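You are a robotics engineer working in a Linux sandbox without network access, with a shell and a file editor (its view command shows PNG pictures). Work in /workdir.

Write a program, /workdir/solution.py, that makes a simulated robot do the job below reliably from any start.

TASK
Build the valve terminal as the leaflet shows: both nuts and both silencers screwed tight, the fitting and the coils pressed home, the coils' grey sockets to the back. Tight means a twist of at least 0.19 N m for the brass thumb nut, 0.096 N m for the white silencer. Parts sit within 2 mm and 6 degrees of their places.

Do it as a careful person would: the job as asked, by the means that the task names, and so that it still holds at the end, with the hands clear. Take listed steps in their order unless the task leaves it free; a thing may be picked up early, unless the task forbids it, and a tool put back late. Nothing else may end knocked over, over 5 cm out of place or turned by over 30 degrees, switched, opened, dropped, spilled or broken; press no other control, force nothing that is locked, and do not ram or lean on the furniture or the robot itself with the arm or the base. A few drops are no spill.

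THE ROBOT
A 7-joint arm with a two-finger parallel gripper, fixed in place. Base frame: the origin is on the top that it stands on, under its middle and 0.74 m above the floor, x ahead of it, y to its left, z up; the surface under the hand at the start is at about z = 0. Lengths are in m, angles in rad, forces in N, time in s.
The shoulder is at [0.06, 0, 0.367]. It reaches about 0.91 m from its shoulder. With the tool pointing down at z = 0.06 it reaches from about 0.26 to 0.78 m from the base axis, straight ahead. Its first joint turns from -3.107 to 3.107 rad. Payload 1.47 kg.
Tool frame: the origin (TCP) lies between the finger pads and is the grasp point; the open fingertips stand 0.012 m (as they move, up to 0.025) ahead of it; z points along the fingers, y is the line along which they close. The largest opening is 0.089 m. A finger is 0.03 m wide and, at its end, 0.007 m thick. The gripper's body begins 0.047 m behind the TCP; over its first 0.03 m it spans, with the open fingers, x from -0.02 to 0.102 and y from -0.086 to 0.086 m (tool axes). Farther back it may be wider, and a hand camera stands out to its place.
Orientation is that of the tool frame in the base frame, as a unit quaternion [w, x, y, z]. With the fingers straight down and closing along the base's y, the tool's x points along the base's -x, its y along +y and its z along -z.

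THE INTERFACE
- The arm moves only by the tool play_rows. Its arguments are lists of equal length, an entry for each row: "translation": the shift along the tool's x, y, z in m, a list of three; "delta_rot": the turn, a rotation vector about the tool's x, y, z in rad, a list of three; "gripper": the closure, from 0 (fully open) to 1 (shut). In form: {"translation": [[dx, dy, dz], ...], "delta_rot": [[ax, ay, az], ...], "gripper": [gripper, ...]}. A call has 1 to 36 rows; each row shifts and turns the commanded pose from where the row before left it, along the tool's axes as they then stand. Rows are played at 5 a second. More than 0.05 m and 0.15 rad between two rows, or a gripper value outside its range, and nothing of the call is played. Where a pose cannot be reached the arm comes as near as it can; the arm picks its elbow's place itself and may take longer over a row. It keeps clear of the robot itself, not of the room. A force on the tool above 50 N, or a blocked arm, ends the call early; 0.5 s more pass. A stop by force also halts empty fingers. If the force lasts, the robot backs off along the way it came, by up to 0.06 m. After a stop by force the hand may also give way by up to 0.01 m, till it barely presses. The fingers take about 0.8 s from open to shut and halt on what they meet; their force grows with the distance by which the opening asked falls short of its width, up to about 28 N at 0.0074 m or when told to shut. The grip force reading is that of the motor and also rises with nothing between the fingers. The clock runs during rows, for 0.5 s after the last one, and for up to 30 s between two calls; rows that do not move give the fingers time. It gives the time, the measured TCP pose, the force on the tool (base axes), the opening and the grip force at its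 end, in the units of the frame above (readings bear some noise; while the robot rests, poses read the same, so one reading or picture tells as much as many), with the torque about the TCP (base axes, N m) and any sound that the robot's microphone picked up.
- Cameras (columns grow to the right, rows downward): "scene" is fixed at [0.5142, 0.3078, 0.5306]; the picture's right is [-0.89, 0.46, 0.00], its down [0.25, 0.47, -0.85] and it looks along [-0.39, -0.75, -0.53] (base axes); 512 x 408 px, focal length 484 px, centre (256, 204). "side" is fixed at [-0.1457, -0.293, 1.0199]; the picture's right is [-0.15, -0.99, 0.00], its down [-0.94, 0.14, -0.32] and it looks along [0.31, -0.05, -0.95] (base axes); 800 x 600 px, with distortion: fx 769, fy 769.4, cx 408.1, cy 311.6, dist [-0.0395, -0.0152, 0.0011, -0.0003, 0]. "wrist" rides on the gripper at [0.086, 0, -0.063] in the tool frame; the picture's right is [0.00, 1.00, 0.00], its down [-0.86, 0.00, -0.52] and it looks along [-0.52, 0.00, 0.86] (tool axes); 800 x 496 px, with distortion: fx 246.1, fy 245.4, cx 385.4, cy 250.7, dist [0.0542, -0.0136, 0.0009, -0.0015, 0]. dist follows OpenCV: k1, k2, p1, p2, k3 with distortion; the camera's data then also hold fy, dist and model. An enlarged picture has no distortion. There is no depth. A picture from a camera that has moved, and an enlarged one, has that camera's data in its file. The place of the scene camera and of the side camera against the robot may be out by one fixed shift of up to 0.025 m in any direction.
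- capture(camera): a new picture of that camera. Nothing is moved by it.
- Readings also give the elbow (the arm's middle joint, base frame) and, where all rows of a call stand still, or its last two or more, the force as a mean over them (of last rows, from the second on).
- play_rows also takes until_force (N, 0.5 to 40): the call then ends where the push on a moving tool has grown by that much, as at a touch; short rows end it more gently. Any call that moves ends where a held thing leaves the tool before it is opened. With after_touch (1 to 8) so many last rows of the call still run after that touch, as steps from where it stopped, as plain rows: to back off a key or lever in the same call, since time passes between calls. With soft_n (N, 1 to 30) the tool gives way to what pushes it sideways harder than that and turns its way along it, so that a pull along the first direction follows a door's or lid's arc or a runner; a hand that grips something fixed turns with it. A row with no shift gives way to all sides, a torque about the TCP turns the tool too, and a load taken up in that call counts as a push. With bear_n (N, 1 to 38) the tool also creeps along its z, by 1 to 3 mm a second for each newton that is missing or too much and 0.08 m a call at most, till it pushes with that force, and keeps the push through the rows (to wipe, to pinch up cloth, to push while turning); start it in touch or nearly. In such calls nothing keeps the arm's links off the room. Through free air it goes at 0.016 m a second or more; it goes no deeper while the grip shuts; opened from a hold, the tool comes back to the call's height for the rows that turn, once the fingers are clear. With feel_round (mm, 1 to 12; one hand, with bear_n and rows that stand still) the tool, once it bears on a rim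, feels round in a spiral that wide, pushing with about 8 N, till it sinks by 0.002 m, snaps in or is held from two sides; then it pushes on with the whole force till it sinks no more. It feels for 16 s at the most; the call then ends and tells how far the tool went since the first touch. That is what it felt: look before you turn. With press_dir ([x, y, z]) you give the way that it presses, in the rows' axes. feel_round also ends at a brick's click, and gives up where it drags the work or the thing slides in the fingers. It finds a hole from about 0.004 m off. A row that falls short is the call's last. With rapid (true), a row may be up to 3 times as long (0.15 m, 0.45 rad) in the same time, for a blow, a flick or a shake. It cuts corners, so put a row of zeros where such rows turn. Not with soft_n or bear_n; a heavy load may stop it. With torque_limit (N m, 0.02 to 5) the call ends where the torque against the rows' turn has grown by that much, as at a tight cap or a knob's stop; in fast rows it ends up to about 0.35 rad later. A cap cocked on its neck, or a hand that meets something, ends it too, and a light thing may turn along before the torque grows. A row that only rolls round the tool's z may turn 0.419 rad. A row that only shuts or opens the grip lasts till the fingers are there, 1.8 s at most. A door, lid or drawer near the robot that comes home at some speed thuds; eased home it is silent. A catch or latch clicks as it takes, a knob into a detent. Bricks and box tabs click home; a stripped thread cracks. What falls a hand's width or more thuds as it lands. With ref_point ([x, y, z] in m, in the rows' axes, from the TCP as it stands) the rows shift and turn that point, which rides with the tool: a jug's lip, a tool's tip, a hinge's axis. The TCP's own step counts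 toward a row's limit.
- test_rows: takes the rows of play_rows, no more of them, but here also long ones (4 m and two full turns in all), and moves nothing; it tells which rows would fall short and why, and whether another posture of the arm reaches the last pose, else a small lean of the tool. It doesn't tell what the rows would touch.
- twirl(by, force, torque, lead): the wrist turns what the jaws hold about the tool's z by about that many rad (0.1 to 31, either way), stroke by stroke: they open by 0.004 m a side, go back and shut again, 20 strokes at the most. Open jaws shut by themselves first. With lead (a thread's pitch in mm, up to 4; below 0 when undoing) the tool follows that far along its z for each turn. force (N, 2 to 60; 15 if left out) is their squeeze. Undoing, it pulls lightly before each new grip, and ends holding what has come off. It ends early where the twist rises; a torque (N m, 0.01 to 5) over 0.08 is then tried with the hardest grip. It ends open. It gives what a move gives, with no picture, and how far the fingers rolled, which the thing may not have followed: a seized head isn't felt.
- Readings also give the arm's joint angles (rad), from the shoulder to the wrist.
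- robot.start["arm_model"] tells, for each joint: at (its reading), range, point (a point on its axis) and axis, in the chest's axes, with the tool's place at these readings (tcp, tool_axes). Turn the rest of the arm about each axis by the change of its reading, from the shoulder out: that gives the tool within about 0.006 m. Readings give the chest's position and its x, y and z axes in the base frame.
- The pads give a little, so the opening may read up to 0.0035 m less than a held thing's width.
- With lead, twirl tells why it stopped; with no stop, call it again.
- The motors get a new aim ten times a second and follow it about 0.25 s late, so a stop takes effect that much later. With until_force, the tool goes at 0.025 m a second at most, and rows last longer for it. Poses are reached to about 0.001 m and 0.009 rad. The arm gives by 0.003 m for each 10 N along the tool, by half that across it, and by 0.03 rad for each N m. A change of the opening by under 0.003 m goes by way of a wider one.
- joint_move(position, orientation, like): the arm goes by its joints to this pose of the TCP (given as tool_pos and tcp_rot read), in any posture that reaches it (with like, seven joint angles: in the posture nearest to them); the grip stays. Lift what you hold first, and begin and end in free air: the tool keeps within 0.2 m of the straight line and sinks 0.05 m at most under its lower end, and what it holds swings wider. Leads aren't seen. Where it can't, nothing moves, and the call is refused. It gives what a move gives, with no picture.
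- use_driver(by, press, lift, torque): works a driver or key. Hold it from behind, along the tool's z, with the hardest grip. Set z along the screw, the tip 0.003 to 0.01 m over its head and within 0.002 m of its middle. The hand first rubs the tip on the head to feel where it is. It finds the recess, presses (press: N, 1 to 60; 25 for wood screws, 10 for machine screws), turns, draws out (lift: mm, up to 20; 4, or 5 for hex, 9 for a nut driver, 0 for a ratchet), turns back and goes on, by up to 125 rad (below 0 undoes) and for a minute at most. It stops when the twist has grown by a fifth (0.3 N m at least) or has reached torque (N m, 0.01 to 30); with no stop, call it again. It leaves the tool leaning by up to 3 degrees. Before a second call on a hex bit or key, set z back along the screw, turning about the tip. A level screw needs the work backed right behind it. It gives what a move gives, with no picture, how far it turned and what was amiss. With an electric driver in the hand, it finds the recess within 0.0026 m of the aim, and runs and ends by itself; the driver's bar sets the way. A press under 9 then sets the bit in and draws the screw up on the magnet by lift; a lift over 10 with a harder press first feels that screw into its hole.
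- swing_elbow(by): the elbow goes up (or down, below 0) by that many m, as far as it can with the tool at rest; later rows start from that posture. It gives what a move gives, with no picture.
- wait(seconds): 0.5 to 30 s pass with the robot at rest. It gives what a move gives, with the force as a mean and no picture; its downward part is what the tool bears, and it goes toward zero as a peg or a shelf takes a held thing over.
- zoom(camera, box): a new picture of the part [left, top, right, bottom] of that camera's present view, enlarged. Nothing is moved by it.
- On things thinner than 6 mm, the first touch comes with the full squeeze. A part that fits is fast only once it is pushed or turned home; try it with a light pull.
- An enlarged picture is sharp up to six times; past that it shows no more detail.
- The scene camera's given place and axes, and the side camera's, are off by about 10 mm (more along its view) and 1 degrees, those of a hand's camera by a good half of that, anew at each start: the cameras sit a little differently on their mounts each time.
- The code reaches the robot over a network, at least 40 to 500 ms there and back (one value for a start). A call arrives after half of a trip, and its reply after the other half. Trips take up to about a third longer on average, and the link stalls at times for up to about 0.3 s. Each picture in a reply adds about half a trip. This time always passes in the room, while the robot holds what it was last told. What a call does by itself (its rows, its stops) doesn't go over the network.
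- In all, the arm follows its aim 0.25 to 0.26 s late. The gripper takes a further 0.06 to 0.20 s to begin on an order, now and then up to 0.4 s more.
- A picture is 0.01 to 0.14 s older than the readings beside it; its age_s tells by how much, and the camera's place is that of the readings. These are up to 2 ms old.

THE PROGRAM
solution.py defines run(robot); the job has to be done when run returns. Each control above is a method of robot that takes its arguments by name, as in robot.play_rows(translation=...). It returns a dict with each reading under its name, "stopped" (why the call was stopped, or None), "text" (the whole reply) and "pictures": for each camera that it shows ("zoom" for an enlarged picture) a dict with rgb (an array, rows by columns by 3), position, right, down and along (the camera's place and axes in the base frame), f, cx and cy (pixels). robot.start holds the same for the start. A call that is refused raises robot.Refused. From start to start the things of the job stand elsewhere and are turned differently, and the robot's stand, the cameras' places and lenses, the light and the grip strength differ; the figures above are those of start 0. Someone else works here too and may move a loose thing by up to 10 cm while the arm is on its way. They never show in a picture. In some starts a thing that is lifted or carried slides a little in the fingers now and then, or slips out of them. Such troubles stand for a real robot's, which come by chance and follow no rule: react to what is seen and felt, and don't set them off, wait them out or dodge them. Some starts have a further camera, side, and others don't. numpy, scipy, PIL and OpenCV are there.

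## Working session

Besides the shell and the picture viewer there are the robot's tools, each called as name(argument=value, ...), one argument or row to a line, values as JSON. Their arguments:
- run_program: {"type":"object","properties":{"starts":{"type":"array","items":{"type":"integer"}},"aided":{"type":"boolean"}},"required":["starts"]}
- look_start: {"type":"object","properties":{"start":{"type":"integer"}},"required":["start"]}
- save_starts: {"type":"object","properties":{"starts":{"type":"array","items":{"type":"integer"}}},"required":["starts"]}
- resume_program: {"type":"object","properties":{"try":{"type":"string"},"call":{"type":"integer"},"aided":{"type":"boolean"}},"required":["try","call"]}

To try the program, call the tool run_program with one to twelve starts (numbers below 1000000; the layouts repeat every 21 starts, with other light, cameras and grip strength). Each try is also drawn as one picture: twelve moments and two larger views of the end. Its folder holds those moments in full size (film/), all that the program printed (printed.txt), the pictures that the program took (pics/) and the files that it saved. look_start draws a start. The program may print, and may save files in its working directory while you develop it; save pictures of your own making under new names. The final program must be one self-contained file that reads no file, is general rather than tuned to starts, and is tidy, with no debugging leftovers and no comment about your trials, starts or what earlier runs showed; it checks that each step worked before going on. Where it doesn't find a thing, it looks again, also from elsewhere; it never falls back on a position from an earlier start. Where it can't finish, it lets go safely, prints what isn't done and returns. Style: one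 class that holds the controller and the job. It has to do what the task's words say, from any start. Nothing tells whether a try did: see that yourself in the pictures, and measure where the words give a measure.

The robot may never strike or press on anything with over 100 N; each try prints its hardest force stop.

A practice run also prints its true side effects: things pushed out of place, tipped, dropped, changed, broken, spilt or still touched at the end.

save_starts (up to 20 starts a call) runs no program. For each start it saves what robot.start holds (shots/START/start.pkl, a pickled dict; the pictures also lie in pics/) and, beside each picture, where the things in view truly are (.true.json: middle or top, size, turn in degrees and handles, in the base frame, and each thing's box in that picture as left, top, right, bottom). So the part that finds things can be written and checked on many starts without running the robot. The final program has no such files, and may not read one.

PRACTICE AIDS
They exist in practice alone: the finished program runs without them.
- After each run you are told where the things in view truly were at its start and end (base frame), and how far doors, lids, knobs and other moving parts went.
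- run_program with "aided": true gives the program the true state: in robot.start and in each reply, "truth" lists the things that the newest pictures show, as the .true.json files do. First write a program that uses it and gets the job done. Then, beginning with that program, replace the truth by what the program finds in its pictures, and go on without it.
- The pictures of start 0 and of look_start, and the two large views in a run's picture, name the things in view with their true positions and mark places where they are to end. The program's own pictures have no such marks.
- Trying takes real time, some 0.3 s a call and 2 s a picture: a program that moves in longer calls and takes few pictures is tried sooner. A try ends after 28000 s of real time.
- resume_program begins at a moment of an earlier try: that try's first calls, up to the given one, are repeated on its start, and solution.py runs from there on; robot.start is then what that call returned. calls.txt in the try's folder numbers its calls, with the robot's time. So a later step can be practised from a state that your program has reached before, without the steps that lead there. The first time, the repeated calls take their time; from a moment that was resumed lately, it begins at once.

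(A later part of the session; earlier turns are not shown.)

```bash
cd /workdir; cat dev/src/40_job.py
```

```text
FULL_OPENING = 88.7
CRUISE = 345
TALLEST_PART = 60


class ValveTerminalJob:
    """Controls the arm and does the job. A step that fails raises RuntimeError and is then tried anew."""

    def __init__(self, robot):
        self.robot = robot
        self.reading = robot.start
        self.bias = np.zeros(6)
        self.aim = self.tool()
        self.opening, self.snapped = FULL_OPENING, False
        model, chest = robot.start['arm_model'], np.array(robot.start['chest position'])
        self.joint_zero, self.joint_range = np.array(model['at']), np.array(model['range'])
        self.joint_points, self.joint_axes = (model['point'] + chest) * 1000, unit(np.array(model['axis']))
        self.tool_zero = frame((model['tcp'] + chest) * 1000, turn_of(np.array(model['tool_axes']).T))
        self.lens = robot.start['pictures']['wrist']
        self.mount = inv(self.aim) @ self.camera_of(self.lens)
        self.mount_error = np.eye(4)
        self.stand = body(STAND, np.eye(4))
        self.manifold = self.chart = self.grey = self.table = None
        self.clutter = np.ones(CHART_SIZE[::-1], bool)
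        self.loose, self.mounted, self.held = [], [], None
        self.last_seen, self.hunches, self.failed_grasps = {}, [], []

    # Readings and kinematics

    def call(self, control, **arguments):
        self.reading = {**self.reading, 'stopped': None, **getattr(self.robot, control)(**arguments)}
        self.snapped |= 'heard: snap' in self.reading['text']
        self.note('>', control, self.tool()[:3, 3], self.reading['ft_force'], self.gap(), self.reading['stopped'], [l for l in self.reading['text'].split('\n') if 'heard' in l], brief='heard' not in self.reading['text'])
        return self.reading

    def tool(self):
        """The tool's pose as read, corrected by how the camera last saw itself."""
        turn = Rotation.from_quat(np.roll(self.reading['tcp_rot'], -1)).as_rotvec()
        position = np.array(self.reading['tool_pos']) * 1000
        return nudged(frame(position, turn), self.bias, position)

    def joints(self):
        return np.array(self.reading['joint angles'])

    def gap(self):
        return self.reading['finger_gap'] * 1000

    def forward(self, joints):
        """The tool's pose, and a point and the axis of each joint."""
        chain, points, axes = np.eye(4), [], []
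        for point, axis, angle in zip(self.joint_points, self.joint_axes, joints - self.joint_zero):
            points.append(moved(chain, point))
            axes.append(chain[:3, :3] @ axis)
            link = frame(turn=axis * angle)
            link[:3, 3] = point - link[:3, :3] @ point
            chain = chain @ link
        return chain @ self.tool_zero, np.array(points), np.array(axes)

    def posture(self, pose, like=None, margin=.08, slack=.003):
        """Joint angles for a pose, near the given ones or with the elbow upright; None if it is out of reach."""
        azimuth = azimuth_of(pose[:3, 3])
        joints = np.array([azimuth, .2, 0, 1.9, 0, 1, wrap(azimuth - yaw_of(pose))]) if like is None else like
        low, high = self.joint_range.T + [[margin], [-margin]]
        ease = np.array([1, 1, .3, 1, .6, 1, 1])
        for _ in range(25):
            now, points, axes = self.forward(joints)
            error = np.r_[(pose[:3, 3] - now[:3, 3]) / 1000, turn_of(pose @ inv(now))]
            if norm(error) < 2e-4:
                break
            slopes = np.r_[np.cross(axes, now[:3, 3] - points).T / 1000, axes.T] * ease
            step = ease * (slopes.T @ np.linalg.solve(slopes @ slopes.T + 1e-4 * np.eye(6), error))
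            joints = joints + step * min(1, .4 / np.abs(step).max())
            joints = np.r_[np.clip(joints, low, high)[:6], wrap(joints[6])]
        return joints if norm(error) < slack and low[6] <= joints[6] <= high[6] else None

    # Moves

    def play(self, shifts, turns, **options):
        closure = float(np.clip(1 - self.opening / FULL_OPENING, 0, 1))
        return self.call('play_rows', translation=shifts, delta_rot=turns, gripper=[closure] * len(shifts), **options)

    def stay(self, rows, **options):
        return self.play([[0, 0, 0]] * rows, [[0, 0, 0]] * rows, **options)

    def open_to(self, opening):
        self.opening = min(opening, FULL_OPENING)
        self.stay(3)

    def glide(self, place, step=40, **options):
        """Takes the tool to a place in a straight line; tells whether it got there without a stop."""
        shift = place - self.aim[:3, 3]
        count = int(np.clip(np.ceil(norm(shift) / step), 1, 36))
        row = self.aim[:3, :3].T @ shift / count / 1000
        stopped = self.play([row.tolist()] * count, [[0, 0, 0]] * count, **options)['stopped']
        if stopped:
            shift = unit(shift) * (unit(shift) @ (self.tool() - self.aim)[:3, 3])
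        self.aim = frame(shift) @ self.aim
        self.check_hold()
        return not stopped

    def rise(self, by, **options):
        return self.glide(self.aim[:3, 3] + by * UP, **options)

    def jump(self, pose, joints):
        """Goes by the joints; tells whether it got there."""
        asked = nudged(pose, -self.bias, pose[:3, 3])
        orientation = np.roll(Rotation.from_matrix(asked[:3, :3]).as_quat(), 1)
        try:
            reply = self.call('joint_move', position=(asked[:3, 3] / 1000).tolist(),
                              orientation=orientation.tolist(), like=joints.tolist())
        except self.robot.Refused as refusal:
            self.note('refused', pose[:3, 3], joints, str(refusal)[:150])
            return False
        self.aim = self.tool() if reply['stopped'] else pose
        self.check_hold()
        if reply['stopped']:
            raise RuntimeError('the arm was stopped on its way')
        return True

    def settle(self, pose, within=.3):
        """Goes to a pose close by, and aims past it for as long as the joints stick short of it."""
        aim = pose
        for _ in range(5):
            if not self.jump(aim, self.joints()):
                raise RuntimeError('a pose was out of reach')
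            miss = np.r_[(pose - self.tool())[:3, 3], turn_of(pose @ inv(self.tool()))]
            self.note('miss', miss[:3], miss[3:] * 1e3, brief=True)
            if norm(miss * (1, 1, .3, 20, 20, 50)) < within:
                break
            aim = nudged(aim, .8 * miss * (np.abs(miss) > (.1, .1, .2, .002, .002, .002)), aim[:3, 3])

    def check_hold(self):
        if self.held and self.gap() < self.held.gap - 4:
            name, self.held = self.held.name, None
            self.last_seen[name] = self.tool()[:2, 3]
            raise RuntimeError(f'the {name} slipped out of the fingers')

    # Room for the arm

    def relief(self, *but):
        """The heights over the chart, as a function of the margin by which everything is widened.

        What the camera could not name counts as a tall part, and as a leaflet's slope toward the back.
        The chart's rim is taken for a wall.
        """
        clutter = cv2.morphologyEx(np.uint8(self.clutter), cv2.MORPH_OPEN, disc(3))
        heights = clutter * np.float32(TALLEST_PART)
        back = np.s_[CHART_ORIGIN[1] + 150:]
        depth = np.cumsum(clutter[back], axis=0, dtype=np.float32)
        _, patches, sizes, _ = cv2.connectedComponentsWithStats(clutter[back])
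        leaflet = (clutter[back] > 0) & (sizes[:, 4] > 12000)[patches] | (depth > 70)
        np.copyto(heights[back], np.minimum(4 + 2.1 * depth, 272), where=leaflet)
        heights[CHART_ORIGIN[1] + 450:] = heights[:, CHART_ORIGIN[0] + 585:] = 2000
        for thing in self.things(*but):
            for solid in thing.solids:
                corners = moved(self.chart @ thing.pose, solid.corners)
                outline = cv2.convexHull(np.round(corners[:, :2]).astype(np.int32))
                left, top, width, height = cv2.boundingRect(outline)
                patch = heights[max(top, 0):max(top + height, 0), max(left, 0):max(left + width, 0)]
                if patch.size:
                    drawn = cv2.fillConvexPoly(np.zeros_like(patch), outline - np.maximum((left, top), 0),
                                               float(corners[:, 2].max() + 1.5))
                    np.maximum(patch, drawn, out=patch)
        return lru_cache(maxsize=None)(
            lambda margin: cv2.dilate(heights, disc(margin) if margin < 5 else np.ones((2 * margin + 1,) * 2)))

    def depth_in(self, heights, points):
        """How far the deepest of these points lies under the relief."""
        columns, rows = np.clip(moved(self.chart, points)[:, :2] + .5, 0, np.array(CHART_SIZE) - 1).astype(int).T
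        return (heights[rows, columns] - points[:, 2]).max()

    def arm_points(self, joints):
        """The tool's pose, and points on the underside of the forearm and the wrist."""
        pose, points, _ = self.forward(joints)
        spine = np.r_[np.linspace(points[3], points[5], 9)[2:], np.linspace(points[6], moved(pose, (0, 0, -190)), 3)]
        ball = unit(lattice((-1, 0, 1), (-1, 0, 1), (-1, 0))) * 52
        points = (spine[:, None] + ball).reshape(-1, 3)
        return pose, points[norm(points[:, :2] - SHOULDER, axis=1) > 95]

    def shortfall(self, relief, joints, gap):
        """How much higher the arm and its load must be to pass over everything, also over a part put there unseen."""
        pose, arm = self.arm_points(joints)
        carried = [finger_points(round(gap))[::5], PALM_POINTS]
        if self.held:
            carried.append(moved(self.held.grip, skin(self.held.solids, 10)))
        points = np.r_[arm, moved(pose, np.concatenate(carried))]
        return max(self.depth_in(relief(15), points), TALLEST_PART - points[:, 2].min()) + 14

    def reachable(self, relief, pose, gap):
        """Whether the arm can come straight down to this pose."""
        flange = moved(pose, (0, 0, -150))
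        if norm(flange[:2] - SHOULDER) < 165 + 12 * abs(wrap(yaw_of(pose) - azimuth_of(flange))):
            return False
        joints = self.posture(pose)
        if joints is None or self.depth_in(relief(15), self.arm_points(joints)[1]) > 0:
            return False
        for height in (90, 145, 200, 330):
            joints = self.posture(raised(pose, max(0, height - pose[2, 3])), joints)
            if joints is None or (height >= 200 and self.shortfall(relief, joints, gap) < 0):
                return joints is not None
        return False

    def route(self, relief, pose, swing):
        """The lowest clear way to above a pose: the rise at the start and the joints to pass, or None.

        With swing, the way leads round the shoulder at that radius.
        """
        height = min(self.aim[2, 3], pose[2, 3])
        while height < 480:
            start, goal = (raised(end, max(0, height - end[2, 3])) for end in (self.aim, pose))
            stops = [self.posture(start, self.joints(), -.1, slack=.05), self.posture(goal, margin=.04)]
            if any(joints is None for joints in stops):
                return None
            if swing:
                stops[1:1] = [self.posture(hand_frame((*from_shoulder(swing, joints[0]), max(height, 200)), joints[0]))
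                              for joints in stops]
                if any(joints is None for joints in stops):
                    return None
            legs = [np.linspace(one, other, 2 + int(np.abs((other - one) * (30, 30, 10, 20, 8, 8, 5)).max()))
                    for one, other in zip(stops, stops[1:])]
            need = max(self.shortfall(relief, joints, self.gap()) for joints in np.concatenate(legs))
            if need < 0:
                passes = [np.linspace(one, other, 2 + int(abs(other[0] - one[0])))[1:]
                          for one, other in zip(stops, stops[1:])]
                return start[2, 3] - self.aim[2, 3], np.concatenate(passes), goal
            height += need + 4
        return None

    def travel(self, pose):
        """Goes up and across to above a pose, as low as is clear; tells whether it got there."""
        relief = self.relief()
        for swing in (0, 300, 215):
            route = self.route(relief, pose, swing)
            if route:
                rise, passes, goal = route
                if rise > .5 and not self.rise(rise):
                    raise RuntimeError('the hand could not rise')
                return (all(self.jump(self.forward(joints)[0], joints) for joints in passes[:-1])
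                        and self.jump(goal, passes[-1]))
        self.note('no route', pose[:3, 3], self.joints(), self.aim[:3, 3])
        return False

    def lower_to(self, pose):
        if self.aim[2, 3] > pose[2, 3] + 1 and not self.glide(pose[:3, 3], step=4, until_force=6):
            raise RuntimeError('the hand met something on its way down')

    # Looking

    @staticmethod
    def camera_of(picture):
        axes = np.array([picture['right'], picture['down'], picture['along']]).T
        return frame(np.array(picture['position']) * 1000, turn_of(axes))

    def look(self, point, width):
        """An enlarged wrist picture about that many mm wide around the point."""
        local = moved(inv(self.tool() @ self.mount @ self.mount_error), point)
        lens, size = self.lens, np.array(self.lens['rgb'].shape[1::-1])
        matrix = np.array([[lens['f'], 0, lens['cx']], [0, lens.get('fy', lens['f']), lens['cy']], [0, 0, 1]])
        middle = cv2.projectPoints(local[None], np.zeros(3), np.zeros(3), matrix,
                                   np.array(lens.get('dist', np.zeros(5)), float))[0].ravel()
        half = size * np.clip(lens['f'] * width / max(local[2], 1) / size[0], 1 / 6, .9) / 2
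        middle = np.clip(middle, half + 1, size - half - 1)
        picture = self.call('zoom', camera='wrist', box=np.r_[middle - half, middle + half].tolist())['pictures']['zoom']
        given, read = self.camera_of(picture), self.tool()
        hand = given @ inv(self.mount)
        if self.manifold:
            self.bias += np.r_[(hand - read)[:3, 3], turn_of(hand @ inv(read))]
            self.aim = hand @ inv(read) @ self.aim
        return Record(rgb=picture['rgb'], focal=picture['f'], centre=np.array([picture['cx'], picture['cy']]),
                      smooth=np.log(cv2.GaussianBlur(picture['rgb'].astype(np.float32), (0, 0), 1) + 20),
                      given=given, pose=given @ self.mount_error, hand=hand, read=read,
                      fingers=body(finger_solids(round(self.gap())), hand))

    def look_at(self, thing):
        corners = moved(thing.pose, corners_of(thing.solids))
        return self.look(corners.mean(0), 170 + 1.5 * norm(np.ptp(corners, axis=0)))

    def camera_over(self, spot, height, turn):
        return hand_frame((*spot, height), azimuth_of(spot) + turn, .26) @ frame(-self.mount[:3, 3])

    def hover_over(self, spot, lowest, first_turn=0):
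        """Takes the camera as straight above a spot, and as near to the given height, as is clear."""
        relief, refusals = self.relief(), 0
        toward = unit(self.manifold.pose[:2, 3] - spot)
        for pull, height, turn in product((0, 40, 80, 130, 200), np.arange(lowest, 440, 50),
                                          first_turn + np.array([0, 1.2, -1.2, 2.3, -2.3])):
            pose = self.camera_over(spot + pull * toward, height, turn)
            joints = self.posture(pose) if norm(pose[:2, 3] - SHOULDER) > 215 else None
            if joints is not None and self.shortfall(relief, joints, self.gap()) < 0:
                if self.travel(pose):
                    self.lower_to(pose)
                    return True
                refusals += 1
                if refusals > 3:
                    break
        return False

    def overlook(self, spot, width, lowest, first_turn=0):
        return self.look(np.r_[spot, 10], width) if self.hover_over(spot, lowest, first_turn) else None

    def locate_manifold(self):
        """Looks for the manifold from well above everything, first near and straight ahead."""
        self.rise(max(0, CRUISE + 40 - self.aim[2, 3]))
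        for radius, azimuth in product((420, 330, 540), (-.3, .35, -.95, 0, -.6, .8, -1.4)):
            spot = from_shoulder(radius, azimuth)
            view = self.glance(spot, 520)
            rough = find_manifold(view) if view else None
            if rough is not None and self.calibrate(rough):
                return
        raise RuntimeError('the manifold was not found')

    def glance(self, spot, width):
        pose = self.camera_over(spot, CRUISE + 90, 0)
        joints = self.posture(pose)
        return self.look(np.r_[spot, 0], width) if joints is not None and self.jump(pose, joints) else None

    def calibrate(self, rough):
        """Views the manifold from all round, which gives its pose, its grey and the camera's true mount."""
        view = self.glance(rough[:2, 3], 400)
        rough = find_manifold(view) if view else None
        if rough is None:
            return False
        table = np.median(hues(view.rgb[::8, ::8]).reshape(-1, 3), 0)
        sightings = []
        for turn, place in ((-2.5, (-50, 0, 190)), (-1.25, (50, -15, 135)), (0, (0, 15, 200)),
                            (1.25, (-50, -15, 135)), (2.5, (50, 0, 150))):
            place = moved(level(*rough[:2, 3], 0, yaw_of(rough)), place)
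            pose = hand_frame(place, azimuth_of(place) + turn) @ frame((-25, 0, 0))
            joints = self.posture(pose)
            if joints is None or not self.jump(pose, joints):
                continue
            view = self.look(moved(rough, (0, 0, DECK)), 330)
            seen = find_manifold(view)
            if seen is not None:
                seen, support = fit(body(MANIFOLD, seen), [view], [], (5, 5, 5, .02, .02, .03))
                self.note('cal', turn, seen[:3, 3], support, view=view, pose=seen)
                deck = project(view, moved(seen, lattice(np.arange(-110, 110, 4), np.arange(-28, 28, 4), [DECK])))
                sightings.append(Record(pose=seen, edges=trace(view, body(MANIFOLD, seen), [], .6),
                                        grey=np.median(hues(sample(view.rgb, deck[None]))[0], 0)))
        sightings = max(([one for one in sightings if norm(turn_of(inv(one.pose) @ other.pose)) < .2]
                         for other in sightings), key=len, default=[])
        if len(sightings) >= 3:
            first = sightings[0].pose
            mount_error, pose, scatter = adjust_mount(sightings, level(*first[:2, 3], 0, yaw_of(first)))
            self.note('mount', mount_error[:3, 3], turn_of(mount_error) * 1e3, pose[:2, 3], yaw_of(pose), scatter)
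            if scatter < .4:
                self.mount = given_mount([one.edges.view for one in sightings])
                self.note('given', self.mount[:3, 3], turn_of(self.mount) * 1e3)
                self.mount_error, self.manifold = mount_error, body(MANIFOLD + MANIFOLD_TRIM, pose)
                self.chart = level(*CHART_ORIGIN) @ inv(pose)
                self.grey, self.table = np.median([one.grey for one in sightings], 0), table
                return True
        self.rise(CRUISE - self.aim[2, 3])
        return False
```

```bash
cd /workdir; cat dev/src/50_world.py; cat mk.sh dev/dbg.py dev/t_all.py dev/ed.py dev/u.py
```

```text
    # What is where

    def parts(self, name):
        return [part for part in self.loose + self.mounted if part.name == name]

    def missing(self, name):
        return KINDS[name].count - len(self.parts(name)) - bool(self.held and self.held.name == name)

    def things(self, *but):
        return [thing for thing in [self.manifold, self.stand] + self.loose + self.mounted
                if not any(thing is other for other in but)]

    def forget(self, part):
        self.loose = [other for other in self.loose if other is not part]
        self.last_seen[part.name] = part.pose[:2, 3]

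    def survey(self):
        """Looks over the whole table, and then closer wherever a missing part might be."""
        spots = [(-375, -140), (-375, 140), (-125, 140), (-125, -140), (125, -140), (125, 140), (375, 140), (375, -140)]
        views = [self.overlook(moved(self.manifold.pose, (*spot, 0))[:2], 660, CRUISE + 60) for spot in spots]
        self.hunches, visited = [], []
        self.take_in([view for view in views if view], sure=1.4)
        while len(visited) < 12 and any(map(self.missing, PARTS)):
            spots = [part.pose[:2, 3] for _, part in sorted(self.hunches, key=lambda hunch: -hunch[0])
                     if self.missing(part.name) and self.has_room(part)] + self.unexplained()
            spots = [spot for spot in spots if all(norm(spot - other) > 50 for other in visited)]
            if not spots:
                break
            visited.append(spots[0])
            self.look_over(spots[0], 300, 220)

    def look_over(self, spot, width, height, turn=0, thorough=False):
        view = self.overlook(spot, width, height, turn)
        if view:
            self.take_in([view], thorough=thorough)

    def unexplained(self):
        """The small patches on the table that belong to nothing known."""
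        clutter = cv2.morphologyEx(np.uint8(self.clutter), cv2.MORPH_OPEN, disc(2))
        _, _, sizes, middles = cv2.connectedComponentsWithStats(clutter)
        return [moved(inv(self.chart), (*middle, 0))[:2] for middle, area in zip(middles, sizes[:, 4])
                if 40 < area < 12000 and (np.abs(middle - CHART_ORIGIN) < (560, 330)).all()]

    def take_in(self, views, sure=1.2, thorough=False):
        """Brings the list of loose parts and the chart of the table up to date with these views."""
        plans = [plan_view(view, self.chart, self.grey, self.table) for view in views]
        for plan in plans:
            self.note('view', view=plan.source)
            explain(plan, self.things(), [])
        for part in self.loose:
            if plans and not self.still_there(part, plans):
                self.forget(part)
        self.search(plans, FURNITURE, 1)
        self.search(plans, PARTS, max(sure, 1.3))
        self.search(plans, PARTS, sure, tumbled=True)
        if thorough:
            self.search(plans, PARTS, sure, tumbled=True, on_top=True)
        free, shown = np.zeros((2, *self.clutter.shape), bool)
        for plan in plans:
            explain(plan, self.things(), [])
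            shown[plan.window] |= plan.valid & ~plan.known
            free[plan.window] |= (plan.ground > .3) & ~plan.known
            self.clutter[plan.window][plan.known & plan.valid] = False
        self.clutter[shown] = ~free[shown]

    def still_there(self, part, plans):
        corners = moved(part.pose, corners_of(part.solids))
        plan = min(plans, key=lambda plan: obliqueness(plan, corners))
        if obliqueness(plan, corners) > .8 or covered(corners, plan.pose[:3, 3], self.things(part)).mean() > .3:
            return True
        score, part.pose = likeness(plan, part, 4)
        self.note('still', part.name, score) if score < .6 else None
        return score > .5

    def floor_at(self, spot):
        """The height of what a part would lie on at this spot."""
        floors = [(self.manifold, DECK)] + [(part, corners_of(part.solids)[:, 2].max())
                                            for part in self.parts('rest') + self.parts('holder')]
        for thing, top in floors:
            if (np.abs(moved(inv(thing.pose), spot))[:2] < thing.solids[0].corners.max(0)[:2]).all():
                return top
        return 0

    def search(self, plans, names, least, tumbled=False, on_top=False):
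        """Looks for those parts that are missing, on the table or else on and against the manifold."""
        names, guesses = [name for name in names if self.missing(name)], []
        for plan in plans if names else []:
            explain(plan, self.things(), self.things(self.manifold) if on_top else self.things())
            for name in names:
                colour, size, mark, reach = KINDS[name].mark
                pixels = seeds(plan, colour, size)
                if on_top:
                    spots = lattice(np.arange(-135, 136, 30), (-45, -15, 15, 45), [DECK + 10])
                    pixels, reach = project(plan, moved(self.manifold.pose, spots)), max(reach, 16)
                for pixel in pixels:
                    spot = onto_plane(plan, [pixel], mark[2])[0]
                    settled = any(merit > 1.4 and norm((moved(part.pose, mark) - spot)[:2]) < reach
                                  for merit, part in guesses if part.name == name)
                    if not settled and obliqueness(plan, spot + lattice((-15, 15), (-15, 15), [0])) < .85:
                        guesses += self.guess(plan, name, pixel, self.floor_at(spot), tumbled, reach)
        for merit, part in sorted(guesses, key=lambda guess: -guess[0]):
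            if self.missing(part.name) and self.has_room(part):
                if merit > least:
                    self.loose.append(part)
                    self.note('found', part.name, merit, part.pose[:3, 3], part.pose[2, 2])
                elif merit > .9 and part.name in PARTS:
                    self.hunches.append((merit, part))

    def has_room(self, part):
        """Whether a part could lie there without being inside something else."""
        middle = moved(inv(self.manifold.pose) @ part.pose, middle_of(part.solids))
        return not (any((solid.normals @ middle < solid.levels + (6 if solid.colour == 'blue' else 0)).all()
                        for solid in self.manifold.solids)
                    or any(overlap(part, other) for other in self.loose + self.mounted
                           if (other.name in FURNITURE) == (part.name in FURNITURE)))

    def guess(self, plan, name, pixel, floor, tumbled, reach):
        """Each way that a part could lie at this pixel, with its merit by colours and edges."""
        kind, guesses = KINDS[name], []
        for tumble in (UPRIGHT, *kind.tumbles) if tumbled else [UPRIGHT]:
            score, pose = match(plan, name, pixel, floor, tumble, reach)
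            if score > .48 and obliqueness(plan, moved(pose, corners_of(kind.solids))) < 1:
                pose, support = fit(body(kind.solids, pose), [plan.source], self.things(), freedom_of(name, pose))
                self.note('guess', name, tumble, pose[:3, 3], score, support)
                guesses.append((score + support - .1 * any(tumble), Record(name=name, solids=kind.solids, pose=pose)))
        return guesses

    def find(self, name):
        """A loose part of this sort, freshly seen from above, and that view."""
        places = self.places_to_look(name)
        for _ in range(30):
            known = [part for part in self.loose if part.name == name]
            if known:
                part = min(known, key=self.distance_from_manifold)
                view = self.inspect(part)
                if view:
                    return part, view
            else:
                place = next(places, None)
                if place is None:
                    break
                self.look_over(*place, thorough=True)
        raise LookupError(f'no {name} was found')

    def places_to_look(self, name):
        """Where a part was last, what is unexplained, and after a new survey these and the manifold from two sides."""
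        for turn in (0, 1.6):
            if name in self.last_seen:
                yield self.last_seen[name], 400, 300, turn
            start = self.last_seen.get(name, self.manifold.pose[:2, 3])
            for spot in sorted(self.unexplained(), key=lambda spot: norm(spot - start))[:6]:
                yield spot, 300, 220, turn
            for x in (-80, 80):
                yield moved(self.manifold.pose, (x, 0, 0))[:2], 320, 240, turn
            if not turn:
                self.survey()
                yield self.manifold.pose[:2, 3], 500, 350, -1.6

    def distance_from_manifold(self, part):
        return norm(np.maximum(np.abs(moved(inv(self.manifold.pose), part.pose[:3, 3]))[:2] - (140, 34), 0))

    def inspect(self, part):
        """Looks at a part from close above and refines its pose; forgets it if it is not what lies there."""
        view = self.overlook(moved(part.pose, middle_of(part.solids))[:2], 290, 200)
        if view is None:
            raise RuntimeError(f'the {part.name} could not be viewed')
        self.take_in([view])
        if any(part is other for other in self.loose):
            part.pose, support = fit(part, [view], self.things(part), freedom_of(part.name, part.pose))
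            self.note('inspect', part.name, part.pose[:3, 3], support, view=view, pose=part.pose, name=part.name)
            on_table = part.pose[2, 2] > .998 and abs(part.pose[2, 3]) < 2 and self.distance_from_manifold(part) > 15
            if support < (.5 if on_table else .8):
                support = self.triangulate(part, view)
            if support > .35:
                return view
            self.forget(part)
            self.take_in([view], thorough=True)
        return None

    def triangulate(self, part, view):
        """Finds a part's height and lean with a second picture from the side; tells how well both fit."""
        middle, eye = moved(part.pose, middle_of(part.solids)), view.pose[:3, 3]
        aside = np.cross(UP, unit(middle - (*SHOULDER, 0)))[:2] * np.sign(-azimuth_of(middle))
        views = [view, self.look_at(part)] if self.hover_over(eye[:2] + 80 * aside, 200) else [view]
        hinge = np.cross(UP, part.pose[:3, 2])
        tilts = (0, .22, -.22, .44, -.44) if norm(hinge) > .5 else (0,)
        freedom = np.maximum(freedom_of(part.name, part.pose, 3), (0, 0, 0, .05, .05, 0))
        starts = [nudged(part.pose, np.r_[unit(eye - middle) * rise, unit(hinge) * tilt], middle)
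                  for rise, tilt in product((0, 5, -5, 10, -10, -15), tilts)]
        pose, support = best_of(fit(body(part.solids, start), views, self.things(part), freedom) for start in starts)
        part.pose = level(*pose[:3, 3], yaw_of(pose)) if pose[2, 2] > .998 else pose
        self.note('stereo', part.name, part.pose[:3, 3], np.degrees(np.arccos(pose[2, 2])), support, view=views[-1], pose=part.pose, name=part.name)
        return support
#!/bin/bash
# usage: mk.sh tailfile
cd /workdir; cat dev/src/*.py > dev/core.py; cat dev/core.py dev/dbg.py dev/$1 > solution.py; python3 -m py_compile solution.py && wc -l dev/core.py


import pickle, time, traceback
np.set_printoptions(precision=2, suppress=True, linewidth=200)
LOG = []
def _note(self, *words, brief=False, **data):
    if words:
        line = f"[{self.reading['clock']:.0f}] " + ' '.join(str(round(float(w), 3) if isinstance(w, (float, np.floating)) else w) for w in words)
        with open('full.txt', 'a') as f: print(line, file=f)
        if not brief and words[0] not in ('guess', 'view'):
            with open('trace.txt', 'a') as f: print(line, file=f)
    if data:
        v = data.get('view')
        if v is not None: data['view'] = Record(**{k: (cv2.imencode('.jpg', x, [1, 97])[1] if k == 'rgb' else x) for k, x in vars(v).items() if k in ('rgb', 'focal', 'centre', 'given', 'pose', 'hand')}, gap=self.gap())
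        LOG.append(dict(data, tag=words, clock=self.reading['clock'], loose=[(p.name, p.pose) for p in self.loose], mounted=[(p.name, p.pose) for p in self.mounted]))
ValveTerminalJob.note = _note
def _save(job):
    pickle.dump(dict(log=LOG, mount_error=job.mount_error, manifold=job.manifold and job.manifold.pose, grey=job.grey, table=job.table, clutter=np.packbits(job.clutter)), open('log.pkl', 'wb'))
def run(robot):
    job = ValveTerminalJob(robot); t=time.time()
    try:
        job.build()
    except Exception:
        print(traceback.format_exc()[-500:])
    finally:
        _save(job); print('real', round(time.time()-t), 'cpu', round(time.process_time()))
import glob
def sub(old,new,count=1):
    hits=[f for f in sorted(glob.glob('/workdir/dev/src/*.py')) if old in open(f).read()]
    n=sum(open(f).read().count(old) for f in hits)
    assert n==count or (count==0 and n), (n,old[:80])
    for f in hits:
        s=open(f).read().replace(old,new); open(f,'w').write(s)
def redef(name,new):
    """replace a whole def (top-level or method)"""
    import re
    for f in sorted(glob.glob('/workdir/dev/src/*.py')):
        s=open(f).read(); m=re.search(r'^( *)def '+name+r'\(',s,re.M)
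        if m:
            ind=len(m.group(1)); rest=s[m.end():]
            e=re.search(r'\n\n+ {0,%d}[^\s]'%ind,rest)
            end=m.end()+(e.start()+1 if e else len(rest))
            open(f,'w').write(s[:m.start()]+new.strip('\n')+'\n'+s[end:] if new.strip() else s[:m.start()]+s[end:].lstrip('\n')); return
    raise KeyError(name)
import os; os.environ["OMP_NUM_THREADS"]=os.environ["OPENBLAS_NUM_THREADS"]="1"; os.environ["MALLOC_TRIM_THRESHOLD_"]="1000000000"
import sys,glob,pickle,json,time
sys.path.insert(0,'/workdir/dev')
exec(''.join(open(f).read() for f in sorted(glob.glob('/workdir/dev/src/*.py'))))
from v import sheet
np.set_printoptions(precision=2, suppress=True, linewidth=200)
def rundir(run,start=None): return sorted(glob.glob(f'/workdir/runs/{run:03d}_start{"*" if start is None else start}'))
def load(run,start=None):
    d=pickle.load(open((run if isinstance(run,str) else rundir(run,start)[0])+'/log.pkl','rb'))
    for e in d['log']:
        v=e.get('view')
        if v is not None:
            v.rgb=cv2.imdecode(v.rgb,1); v.fingers=body(finger_solids(round(v.gap)),v.hand)
            v.smooth=np.log(cv2.GaussianBlur(v.rgb.astype(np.float32),(0,0),1)+20)
    return d
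def ortho(views,M,xs,ys,z=0):
    G=lattice(ys[::-1],xs,[z])[:,[1,0,2]]; W=moved(M,G); best=np.full(len(G),1e9); out=np.zeros((len(G),3),np.uint8)
    for v in views:
        px=project(v,W); d=norm(W[:,:2]-v.pose[:2,3],axis=1); k=inside(v,px)&(d<best)
        out[k]=sample(v.rgb,px.reshape(len(ys),len(xs),2)).reshape(-1,3)[k]; best[k]=d[k]
    return out.reshape(len(ys),len(xs),3)
def draw(view,things,others=(),gain=1.3,col=(255,0,0)):
    im=np.clip(view.rgb*gain,0,255).astype(np.uint8); eye=view.pose[:3,3]
    for t in things:
        P,_=contour(t,eye,1.); P=P[~covered(P,eye,[t,view.fingers,*others])]
        for u in project(view,P): cv2.circle(im,tuple(np.round(np.clip(u,-9,9999)*4).astype(int)),4,col,-1,shift=2)
    return im
def picview(f,mount_error=np.eye(4)):
    j=json.load(open(f[:-4]+'.json')); rgb=cv2.imread(f)[:,:,::-1].copy(); given=ValveTerminalJob.camera_of(j)
    mount=frame((86,0,-63),turn_of(np.array([[0,1,0],[-0.8559,0,-0.5172],[-0.5172,0,0.8559]]).T))
    return Record(rgb=rgb,focal=j['f'],centre=np.array([j['cx'],j['cy']]),smooth=np.log(cv2.GaussianBlur(rgb.astype(np.float32),(0,0),1)+20),given=given,pose=given@mount_error,fingers=body(finger_solids(89),given@inv(mount)))
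import lay
KIND={'green seal plate':'plate','clamp bar':'bar','black solenoid coil':'coil','brass thumb nut':'nut','white silencer':'silencer','blue supply fitting':'fitting','seal rest':'rest','fitting holder':'holder'}
def true_parts(s):
    out=[]
    for t in lay.truth(s):
        k=KIND.get(t['name'],t['name'])
        if k in KINDS:
            P=level(t['centre'][0]*1e3,t['centre'][1]*1e3,t['foot_top_z'][0]*1e3,np.radians(t['yaw']))
            if k=='coil': P=P@frame((0,-5,0))
            if not any(o.kind==k and norm(o.pose-P)<5 for o in out): out.append(Record(kind=k,name=k,tilt=t.get('tilt'),solids=KINDS[k].solids,pose=P))
    return out

def offline(d,verbose=False):
    j=ValveTerminalJob.__new__(ValveTerminalJob); M=d['manifold']; j.manifold=body(MANIFOLD+MANIFOLD_TRIM,M); j.stand=body(STAND,np.eye(4)); j.loose=[]; j.mounted=[]; j.held=None; j.hunches=[]; j.last_seen={}
    j.chart=level(*CHART_ORIGIN)@inv(M); j.clutter=np.ones(CHART_SIZE[::-1],bool); j.N=[]
    G=lattice(np.arange(-110,110,4.),np.arange(-28,28,4.),[30])
    j.grey=np.median([np.median(hues(sample(e['view'].rgb,project(e['view'],moved(e['pose'],G))[None]))[0],0) for e in d['log'] if e['tag'][0]=='cal'],0)
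    j.V=[e['view'] for e in d['log'] if e['tag'][0]=='scan' and e['view']]
    j.table=np.median(np.concatenate([hues(v.rgb[::8,::8]).reshape(-1,3) for v in j.V]),0)
    j.note=lambda *w,**k:(j.N.append(w),verbose and print(*[round(float(x),2) if isinstance(x,(float,np.floating)) else x for x in w]))
    return j
def grade(j,s):
    T=true_parts(s); out=[]
    for p in j.loose:
        m=moved(p.pose,middle_of(p.solids)); c=[t for t in T if t.name==p.name]
        if not c: continue
        t=min(c,key=lambda t:norm(t.pose[:2,3]-m[:2])); per=KINDS[p.name].period
        e=norm((m-(t.pose[:3,3] if t.tilt else moved(t.pose,middle_of(t.solids))))[:2]); a=abs(np.degrees((yaw_of(p.pose)-yaw_of(t.pose)+per/2)%per-per/2)) if per else 0; tl=np.degrees(np.arccos(np.clip(p.pose[2,2],-1,1)))
        if e>4 or a>4 or tl>5 or t.tilt: out.append(f'{p.name} e{e:.0f} a{a:.0f} tilt{tl:.0f}/{t.tilt}')
    return out+['MISSING '+k for k in KINDS if len(j.parts(k))<KINDS[k].count]
def load(run,start=None):
    d=pickle.load(open((run if isinstance(run,str) else rundir(run,start)[0])+'/log.pkl','rb'))
    for e in d['log']:
        v=e.get('view')
        if v is not None:
            v.rgb=cv2.imdecode(v.rgb,1); v.fingers=body(finger_solids(round(v.gap)),v.hand)
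            v.smooth=np.log(cv2.GaussianBlur(v.rgb.astype(np.float32),(0,0),1)+20)
    return d
def rejob(d,s,e=None,verbose=True):
    """offline job in the state of log entry e"""
    class R: pass
    r=R(); r.start=pickle.load(open(f'/workdir/shots/{s%21 if s%21<20 else 0}/start.pkl','rb')); j=ValveTerminalJob(r); M=d['manifold']
    j.manifold=body(MANIFOLD+MANIFOLD_TRIM,M); j.chart=level(*CHART_ORIGIN)@inv(M); j.grey,j.table=d['grey'],d['table']; j.N=[]
    j.clutter=np.unpackbits(d['clutter'])[:CHART_SIZE[0]*CHART_SIZE[1]].reshape(CHART_SIZE[::-1])>0
    e=e or d['log'][-1]
    j.loose,j.mounted=([Record(name=n,solids=KINDS[n].solids,pose=p) for n,p in e[k]] for k in('loose','mounted'))
    j.note=lambda *w,**k:(j.N.append(w),verbose and w[0]!='view' and print(*[round(float(x),2) if isinstance(x,(float,np.floating)) else x for x in w]))
    return j
def shown(e,crop=None,size=(440,273)):
    v=e['view']; things=[body(MANIFOLD if e.get('name','manifold')=='manifold' else KINDS[e['name']].solids,e['pose'])] if 'pose' in e else [body(KINDS[n].solids,p) for n,p in e['loose']]
    im=draw(v,things)
    if crop and 'pose' in e:
        c=project(v,moved(e['pose'],middle_of(things[0].solids))); im=cv2.getRectSubPix(im,(crop,crop*size[1]//size[0]),tuple(map(float,c)))
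    im=cv2.resize(im,size,interpolation=cv2.INTER_AREA); cv2.putText(im,f"{e['clock']:.0f} {e['tag'][0]} {e.get('name','')}",(4,14),0,.5,(255,255,0),1); return im
def grid(ims,cols=3,out='/workdir/tmp/a.png'):
    ims=list(ims); ims+=[ims[0]*0]*(-len(ims)%cols); cv2.imwrite(out,np.vstack([np.hstack(ims[i:i+cols]) for i in range(0,len(ims),cols)])[:,:,::-1])
```

```bash
cd /workdir; cat dev/src/60_work.py
```

```text
    # Planning

    def hand_fits(self, fingers_relief, palm_relief, hand, width, room, margin):
        """Whether the hand has room at this pose, both open and shut on a part."""
        return (self.depth_in(palm_relief(6), moved(hand, PALM_POINTS)) < -3
                and all(self.depth_in(fingers_relief(margin), moved(hand, finger_points(round(gap)))) < -.4
                        for gap in (width + 2 * room, width)))

    def seating(self, relief, name, at, grip, width, strict=False):
        """The best seat pose for a part held like this and the room that the fingers have to open there, or None.

        Planning is strict, so that the grip may come out a little different.
        """
        kind, options = KINDS[name], []
        early = 3.5 if kind.snaps or kind.torque else min(kind.entered - kind.seated + .5, 6.3)
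        for yaw in np.arange(0, 2 * np.pi - .01, kind.period or np.pi / 8):
            seat = level(*at, kind.seated, yaw)
            hand = raised(self.manifold.pose @ seat @ inv(grip), early + 1.5 * (not strict))
            twist = abs(wrap(yaw_of(hand) - azimuth_of(hand[:3, 3])))
            options += [(cost + twist, seat, hand, room, margin) for cost, room, margin in LEEWAYS[:3 - strict]]
        for _, seat, hand, room, margin in sorted(options, key=lambda option: option[0]):
            if self.hand_fits(relief, relief, hand, width, room, margin) and self.reachable(relief, hand, width):
                return seat, room
        return None

    def plan(self, part, at, *ignored):
        """The best grasp of a part and its purpose, or None: to seat the part, or else to stand or lay it elsewhere."""
        kind, around, whole = KINDS[part.name], self.relief(part, *ignored), self.relief(*ignored)
        if at and not any(self.seating(around, part.name, at, inv(grasp.hand), grasp.hold.width, strict=True)
                          for _, grasp in grasps(Record(name=part.name, pose=np.eye(4)))
                          if grasp.hand[2, 2] < -.999):
            return None
        options, beyond, upright = [], set(), part.pose[2, 2] > .998
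        for cost, grasp in grasps(part):
            purposes = {'stand': 10} if upright else {'stand': 10, 'lay': 20}
            if at and upright and not grasp.roll and not (kind.torque and (grasp.side or grasp.hand[2, 2] > -.999)):
                purposes['seat'] = 0
            cost += 6 * sum(norm(grasp.hand[:3, :3] - hand[:3, :3]) < .7 and norm(grasp.hand - hand) < 20
                            for hand in self.failed_grasps)
            options += [(cost + extra + detour, grasp, purpose, room, margin)
                        for purpose, detour in purposes.items() for extra, room, margin in LEEWAYS]
        for cost, grasp, purpose, room, margin in sorted(options, key=lambda option: option[0]):
            bearing, width = grasp.hand[:3, :3].tobytes(), grasp.hold.width
            if bearing in beyond or not self.hand_fits(around, whole, grasp.hand, width, room, margin):
                continue
            grip = gripped(part, grasp.hand, grasp.hold)
            rested = stood_up(part.solids, grip, purpose == 'lay')
            if rested[2, 2] > -.5 or (purpose != 'seat' and sag(rested, round(width)) > 8 * (part.name == 'plate')):
                continue
            if not self.reachable(whole, grasp.hand, width + 2 * room):
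                beyond.add(bearing)
            elif purpose != 'seat' or self.seating(around, part.name, at, grip, width, strict=True):
                self.note('plan', part.name, cost, purpose, 'pitch', np.degrees(np.arcsin(grasp.hand[2, 0])), 'roll', grasp.roll, 'side', grasp.side, 'room', room, 'width', width)
                return Record(purpose=purpose, room=room, **vars(grasp))
        return None

    def free_spot(self):
        """The hand's pose for setting what it holds down on open table, within easy reach."""
        relief, held = self.relief(), self.held
        rested = stood_up(held.solids, held.grip, held.purpose == 'lay')
        rested = raised(rested, max(0, sag(rested, round(held.hold.width))))
        space = cv2.distanceTransform(np.uint8(relief(1) == 0), cv2.DIST_L2, 3)
        size, options = np.ptp(corners_of(held.solids), axis=0)[:2].max() / 2, []
        for x, y in lattice(np.arange(-400, 401, 25), np.arange(-275, 151, 25)):
            spot = moved(self.manifold.pose, (x, y, 0))
            room = space[CHART_ORIGIN[1] + y, CHART_ORIGIN[0] + x] - size
            if room > 15:
                cost = (max(0, abs(norm(spot[:2] - SHOULDER) - 440) - 70) + 2 * max(0, 60 - room)
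                        + .15 * np.hypot(x, y) + .15 * norm(spot[:2] - self.aim[:2, 3]))
                options += [(cost + 25 * abs(turn), level(*spot, azimuth_of(spot) + turn) @ rested)
                            for turn in (0, .8, -.8, 1.6, -1.6)]
        for _, hand in sorted(options, key=lambda option: option[0])[:400]:
            width = held.hold.width
            if self.hand_fits(relief, relief, raised(hand, 1.5), width, 7, 3) and self.reachable(relief, hand, width):
                return hand
        raise RuntimeError('there is no free spot on the table')

    # Handling

    def pick(self, part, grasp, overview):
        """Looks again from just above the part, shuts the fingers on it and notes how it sits in them."""
        hold, kind = grasp.hold, KINDS[part.name]
        self.failed_grasps.append(grasp.hand)
        top = moved(part.pose, corners_of(part.solids))[:, 2].max()
        self.open_to(hold.width + 2 * grasp.room)
        hover = raised(grasp.hand, top + 5 + sag(grasp.hand, round(self.opening)))
        if not self.travel(hover):
            raise RuntimeError(f'the {part.name} could not be reached that way')
        self.lower_to(hover)
        point = moved(part.pose, hold.point)
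        view = self.look_at(part)
        pose, support = fit(part, [overview, view], self.things(part), freedom_of(part.name, part.pose, 1))
        self.note('near', part.name, (pose - part.pose)[:3, 3], support, view=view, pose=pose, name=part.name)
        if support < .3:
            raise RuntimeError(f'the {part.name} is not where it was')
        spin = turn_of(pose @ inv(part.pose))[2] if kind.period or pose[2, 2] ** 2 < .9 else 0
        hand = nudged(grasp.hand, np.r_[moved(pose, hold.point) - point, 0, 0, spin], point)
        part.pose = pose
        self.settle(raised(hand, hover[2, 3] - hand[2, 3]), .15 * grasp.room)
        self.lower_to(raised(hand, 1.5))
        self.settle(hand, .45 if kind.torque and grasp.purpose == 'seat' else .9)
        if hold.bite < 1:
            self.open_to(hold.width + 5)
            self.rise(-5, step=.4, until_force=2)
        self.open_to(hold.width - 10)
        self.stay(3)
        if not -4 < self.gap() - hold.width < 2:
            self.open_to(hold.width + 2 * grasp.room)
            raise RuntimeError(f'the fingers did not shut properly on the {part.name}')
        self.forget(part)
        self.held = Record(name=part.name, solids=part.solids, grip=gripped(part, self.tool(), hold), hold=hold,
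                           gap=self.gap(), purpose=grasp.purpose)
        self.note('held', part.name, self.held.grip[:3, 3], 'gap', self.gap())
        self.failed_grasps.pop()

    def follow_slip(self):
        """Looks at the held part, and updates the grip if it has slid in the fingers. Gives the view."""
        held = self.held
        view = self.look_at(body(held.solids, self.tool() @ held.grip))

        def fitted(drop, lean, **options):
            start = nudged(held.grip, np.r_[-drop * view.hand[2, :3], 0, lean, 0], moved(held.grip, held.hold.point))
            pose, support = fit(body(held.solids, view.hand @ start), [view], [], (.5, .1, 2, .002, .04, .002),
                                view.hand[:3, :3], crosswise=True, **options)
            return inv(view.hand) @ pose, support - .4 * abs(turn_of(inv(view.hand @ held.grip) @ pose)).max()

        _, steady = fitted(0, 0, reaches=(.8, .6))
        self.note('steady', steady, view=view, pose=view.hand @ held.grip, name=held.name)
        if steady < .55:
            grip, support = best_of(fitted(*slip) for slip in product((0, 3, 6, 9, 13), (0, .15, -.15, .35, -.35)))
            self.note('slid?', (grip - held.grip)[:3, 3], turn_of(grip @ inv(held.grip)) * 57.3, support, view=view, pose=view.hand @ grip, name=held.name)
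            if support > steady + .15:
                self.note('SLIP')
                held.grip = grip
        return view

    def release(self, room):
        held, self.held = self.held, None
        self.last_seen[held.name] = self.tool()[:2, 3]
        self.open_to(held.hold.width + 2 * room)
        self.stay(2)

    def set_down(self):
        """Puts what the hand holds on a free spot."""
        held = self.held
        if not self.travel(raised(self.free_spot(), 15)):
            raise RuntimeError('the free spot could not be reached')
        self.follow_slip()
        rested = stood_up(held.solids, held.grip, held.purpose == 'lay')
        drop = max(0, sag(rested, round(held.hold.width)))
        hand = level(*(self.aim - level(0, 0, 0, yaw_of(self.aim)) @ rested)[:2, 3], drop, yaw_of(self.aim)) @ rested
        self.settle(raised(hand, self.aim[2, 3] - hand[2, 3]), 2)
        if self.glide(hand[:3, 3] + 5 * UP, step=4, until_force=4):
            self.rise(-9, step=1, until_force=2.5)
        pose = self.tool() @ held.grip
        self.note('set down', held.name, pose[:3, 3], pose[2, 2], drop)
        self.release(7)
        pose = raised(pose, -moved(pose, corners_of(held.solids))[:, 2].min())
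        self.loose.append(Record(name=held.name, solids=held.solids, pose=pose))

    def move_aside(self, part):
        view = self.inspect(part)
        grasp = self.plan(part, None) if view else None
        if grasp:
            self.pick(part, grasp, view)
            self.set_down()

    def fetch(self, name, at):
        """Takes a part in a grip that suits its seat, setting it down between and moving others aside if need be."""
        for _ in range(6):
            part, view = self.find(name)
            others = [other for other in self.loose if other is not part and other.name not in FURNITURE]
            blocker = next((other for other in others if overlap(other, self.manifold)), None)
            grasp = None if blocker else self.plan(part, at)
            if grasp:
                self.pick(part, grasp, view)
                if grasp.purpose == 'seat':
                    return
                self.set_down()
                continue
            near = [other for other in others
                    if norm((other.pose - part.pose)[:2, 3]) < 130 or self.distance_from_manifold(other) < 50]
            blocker = blocker or next((other for other in near if self.plan(part, at, other)), None)
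            if blocker is None:
                break
            self.move_aside(blocker)
        raise RuntimeError(f'no way was found to take the {name}')

    # Assembling

    def manifold_in(self, view):
        """The manifold's pose as this view shows it, which takes up what is left of the camera's error."""
        others = self.things(self.manifold) + ([body(self.held.solids, view.hand @ self.held.grip)] if self.held else [])
        pose, support = fit(self.manifold, [view], others, (1, 1, 1, .001, .001, .003), reaches=(1.8, 1.2, .8, .6))
        self.note('seat', (inv(self.manifold.pose) @ pose)[:3, 3], turn_of(inv(self.manifold.pose) @ pose) * 1e3, support, view=view, pose=pose, name='manifold') if self.held else None
        return pose if support > .3 else self.manifold.pose

    def seat_for_held(self, at):
        held = self.held
        askew = KINDS[held.name].torque and (abs(held.grip[0, 3]) > 1.5 or held.grip[2, 2] > -.9992)
        seating = None if askew else self.seating(self.relief(), held.name, at, held.grip, held.hold.width)
        if seating is None:
            raise RuntimeError(f'the {held.name} cannot be put on as it sits in the fingers')
        return seating

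    def line_up(self, at):
        """Brings the held part just above its seat, by a picture of both.

        Gives the seat, the hand's pose for when the part will be home, and the room that the fingers have there.
        """
        held, kind = self.held, KINDS[self.held.name]
        lift = kind.entry - kind.seated
        seat, room = self.seat_for_held(at)
        hover = raised(self.manifold.pose @ seat @ inv(held.grip), lift + 8)
        if norm(self.aim - hover) > 12 and not self.travel(hover):
            raise RuntimeError('the seat could not be reached')
        self.glide(hover[:3, 3], step=4, until_force=6)
        grip, view = held.grip, self.follow_slip()
        if held.grip is not grip:
            self.rise(10)
            return self.line_up(at)
        home = self.manifold_in(view) @ seat @ inv(grip)
        self.settle(raised(home, lift + 1.5))
        return seat, home, room

    def insert(self, at):
        """Starts the held part into its seat, feeling round for it where it stays on the rim."""
        kind = KINDS[self.held.name]
        for _ in range(3):
            seat, home, room = self.line_up(at)
            rim, entered = (home[2, 3] + height - kind.seated for height in (kind.entry, kind.entered))
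            self.rise(entered - 2 - .3 * kind.push - self.aim[2, 3], step=.7, until_force=kind.push)
            self.note('depth', rim - self.tool()[2, 3], 'need', rim - entered, (self.tool() - home)[:2, 3], self.reading['ft_force'])
            if self.tool()[2, 3] > entered:
                held_fast = self.stay(5, bear_n=kind.push + 1, feel_round=3, press_dir=(-self.aim[2, :3]).tolist())['stopped']
                self.aim = self.tool()
                self.check_hold()
                self.note('FELT', rim - self.tool()[2, 3], (self.tool() - home)[:2, 3], held_fast, self.reading['text'].split('\n')[11:])
                if held_fast:
                    entered = rim - .7
                self.rise(entered - 3 - self.aim[2, 3], step=.7, until_force=2) if self.tool()[2, 3] > entered else None
            if self.tool()[2, 3] <= entered:
                return seat, home, room
            self.rise(rim + 8 - self.aim[2, 3])
        raise RuntimeError(f'the {self.held.name} would not go into its seat')

    def twirl(self, by, torque):
        """Screws on; tells whether the twist reached the torque."""
        text = self.call('twirl', by=by, lead=1, torque=torque, force=20)['text']
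        self.aim, self.opening = self.tool(), self.gap()
        self.note('twirl', torque, self.tool()[:3, 3], text.split('\n')[12:])
        if 'nothing' in text:
            raise RuntimeError('the part fell from its thread')
        return 'torque asked for' in text

    def screw(self, home, torque):
        """Turns a started part down till it is tight. Fingers too weak for the torque are asked for a little less."""
        self.last_seen[self.held.name], self.held = home[:2, 3], None
        for share in (1, 1, 1, 1, .92, .92, .86):
            tight = self.twirl(31, share * torque)
            self.settle(hand_frame(home[:3, 3] + UP * max(self.tool()[2, 3] - home[2, 3], -.6), yaw_of(self.aim)), .6)
            if tight:
                self.twirl(1.2, 1.12 * torque)
                return
        raise RuntimeError('the thread did not come tight')

    def height_seen(self, part):
        """Rises and looks: how far a part stands above its place, or None if the picture does not show it there."""
        self.rise(35)
        view = self.look_at(part)
        place = self.manifold_in(view) @ inv(self.manifold.pose) @ part.pose
        freedom = .1, .1, 2, .01, .01, .01 if KINDS[part.name].period else 0
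        pose, support = best_of(fit(body(part.solids, raised(place, by)), [view], self.things(self.manifold, part),
                                    freedom, crosswise=True) for by in (0, 3, 7))
        self.note('VERIFY', part.name, (inv(place) @ pose)[:3, 3], turn_of(inv(place) @ pose) * 57.3, support, view=view, pose=pose, name=part.name)
        return (pose - place)[2, 3] if support > .42 and (inv(place) @ pose)[2, 2] > .998 else None

    def height_felt(self, part, force):
        """Presses on a part with the fingertips: how far it then stands above its place."""
        top = max(solid.corners[:, 2].max() for solid in part.solids if np.ptp(solid.corners[:, 0]) > 12)
        relief = self.relief()
        yaws = sorted(yaw_of(part.pose) + np.arange(4) * np.pi / 2,
                      key=lambda yaw: abs(wrap(yaw - azimuth_of(part.pose[:3, 3]))))
        for gap, offset, yaw in product((0, 14), (0, -8), yaws):
            hand = hand_frame(moved(part.pose, (0, offset, top + tip_ahead(gap))), yaw)
            if self.hand_fits(relief, relief, raised(hand, 2.5), gap, 0, 2) and self.reachable(relief, hand, gap):
                self.open_to(gap)
                if self.travel(raised(hand, 12)):
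                    break
        else:
            raise LookupError(f'the {part.name} could not be pressed home')
        if self.glide(hand[:3, 3] + 12 * UP, step=4, until_force=4):
            self.settle(raised(hand, 12), .8)
        self.rise(hand[2, 3] - 3 - .4 * force - self.aim[2, 3], step=1, until_force=force)
        height = self.tool()[2, 3] - hand[2, 3]
        self.note('PRESSED', part.name, height, self.reading['ft_force'], self.snapped)
        self.rise(30)
        return height

    def mount_part(self, name, at):
        """Fetches a part, puts it on and checks that it is home: by sight, and in doubt by pressing on it."""
        kind = KINDS[name]
        self.fetch(name, at)
        self.snapped = False
        seat, home, room = self.insert(at)
        if kind.torque:
            self.screw(home, kind.torque)
        else:
            self.rise(min(home[2, 3] - 2 - self.aim[2, 3], 0), step=1.5, until_force=7)
            self.note('pushed', self.tool()[2, 3] - home[2, 3], self.reading['ft_force'], self.snapped)
            self.release(room)
        part = Record(name=name, solids=kind.solids, pose=self.manifold.pose @ seat)
        self.mounted.append(part)
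        height = self.height_seen(part)
        if height is None or abs(height) > 1.3 or (kind.snaps and not self.snapped):
            height = self.height_felt(part, 32 if kind.snaps else 10)
        if abs(height) > 1.7:
            self.mounted.pop()
            part.pose = raised(part.pose, height)
            self.loose += [part] * (height > 0)
            raise RuntimeError(f'the {name} is not home')

    def build(self):
        self.locate_manifold()
        self.survey()
        for name, at in LEAFLET:
            for _ in range(6):
                try:
                    if self.held:
                        self.set_down()
                    self.mount_part(name, at)
                    break
                except RuntimeError as trouble:
                    self.note('TROUBLE', trouble)
                    print(f'Trying again: {trouble}.')
            else:
                raise LookupError(f'the {name} could not be mounted')
        self.rise(100)
```

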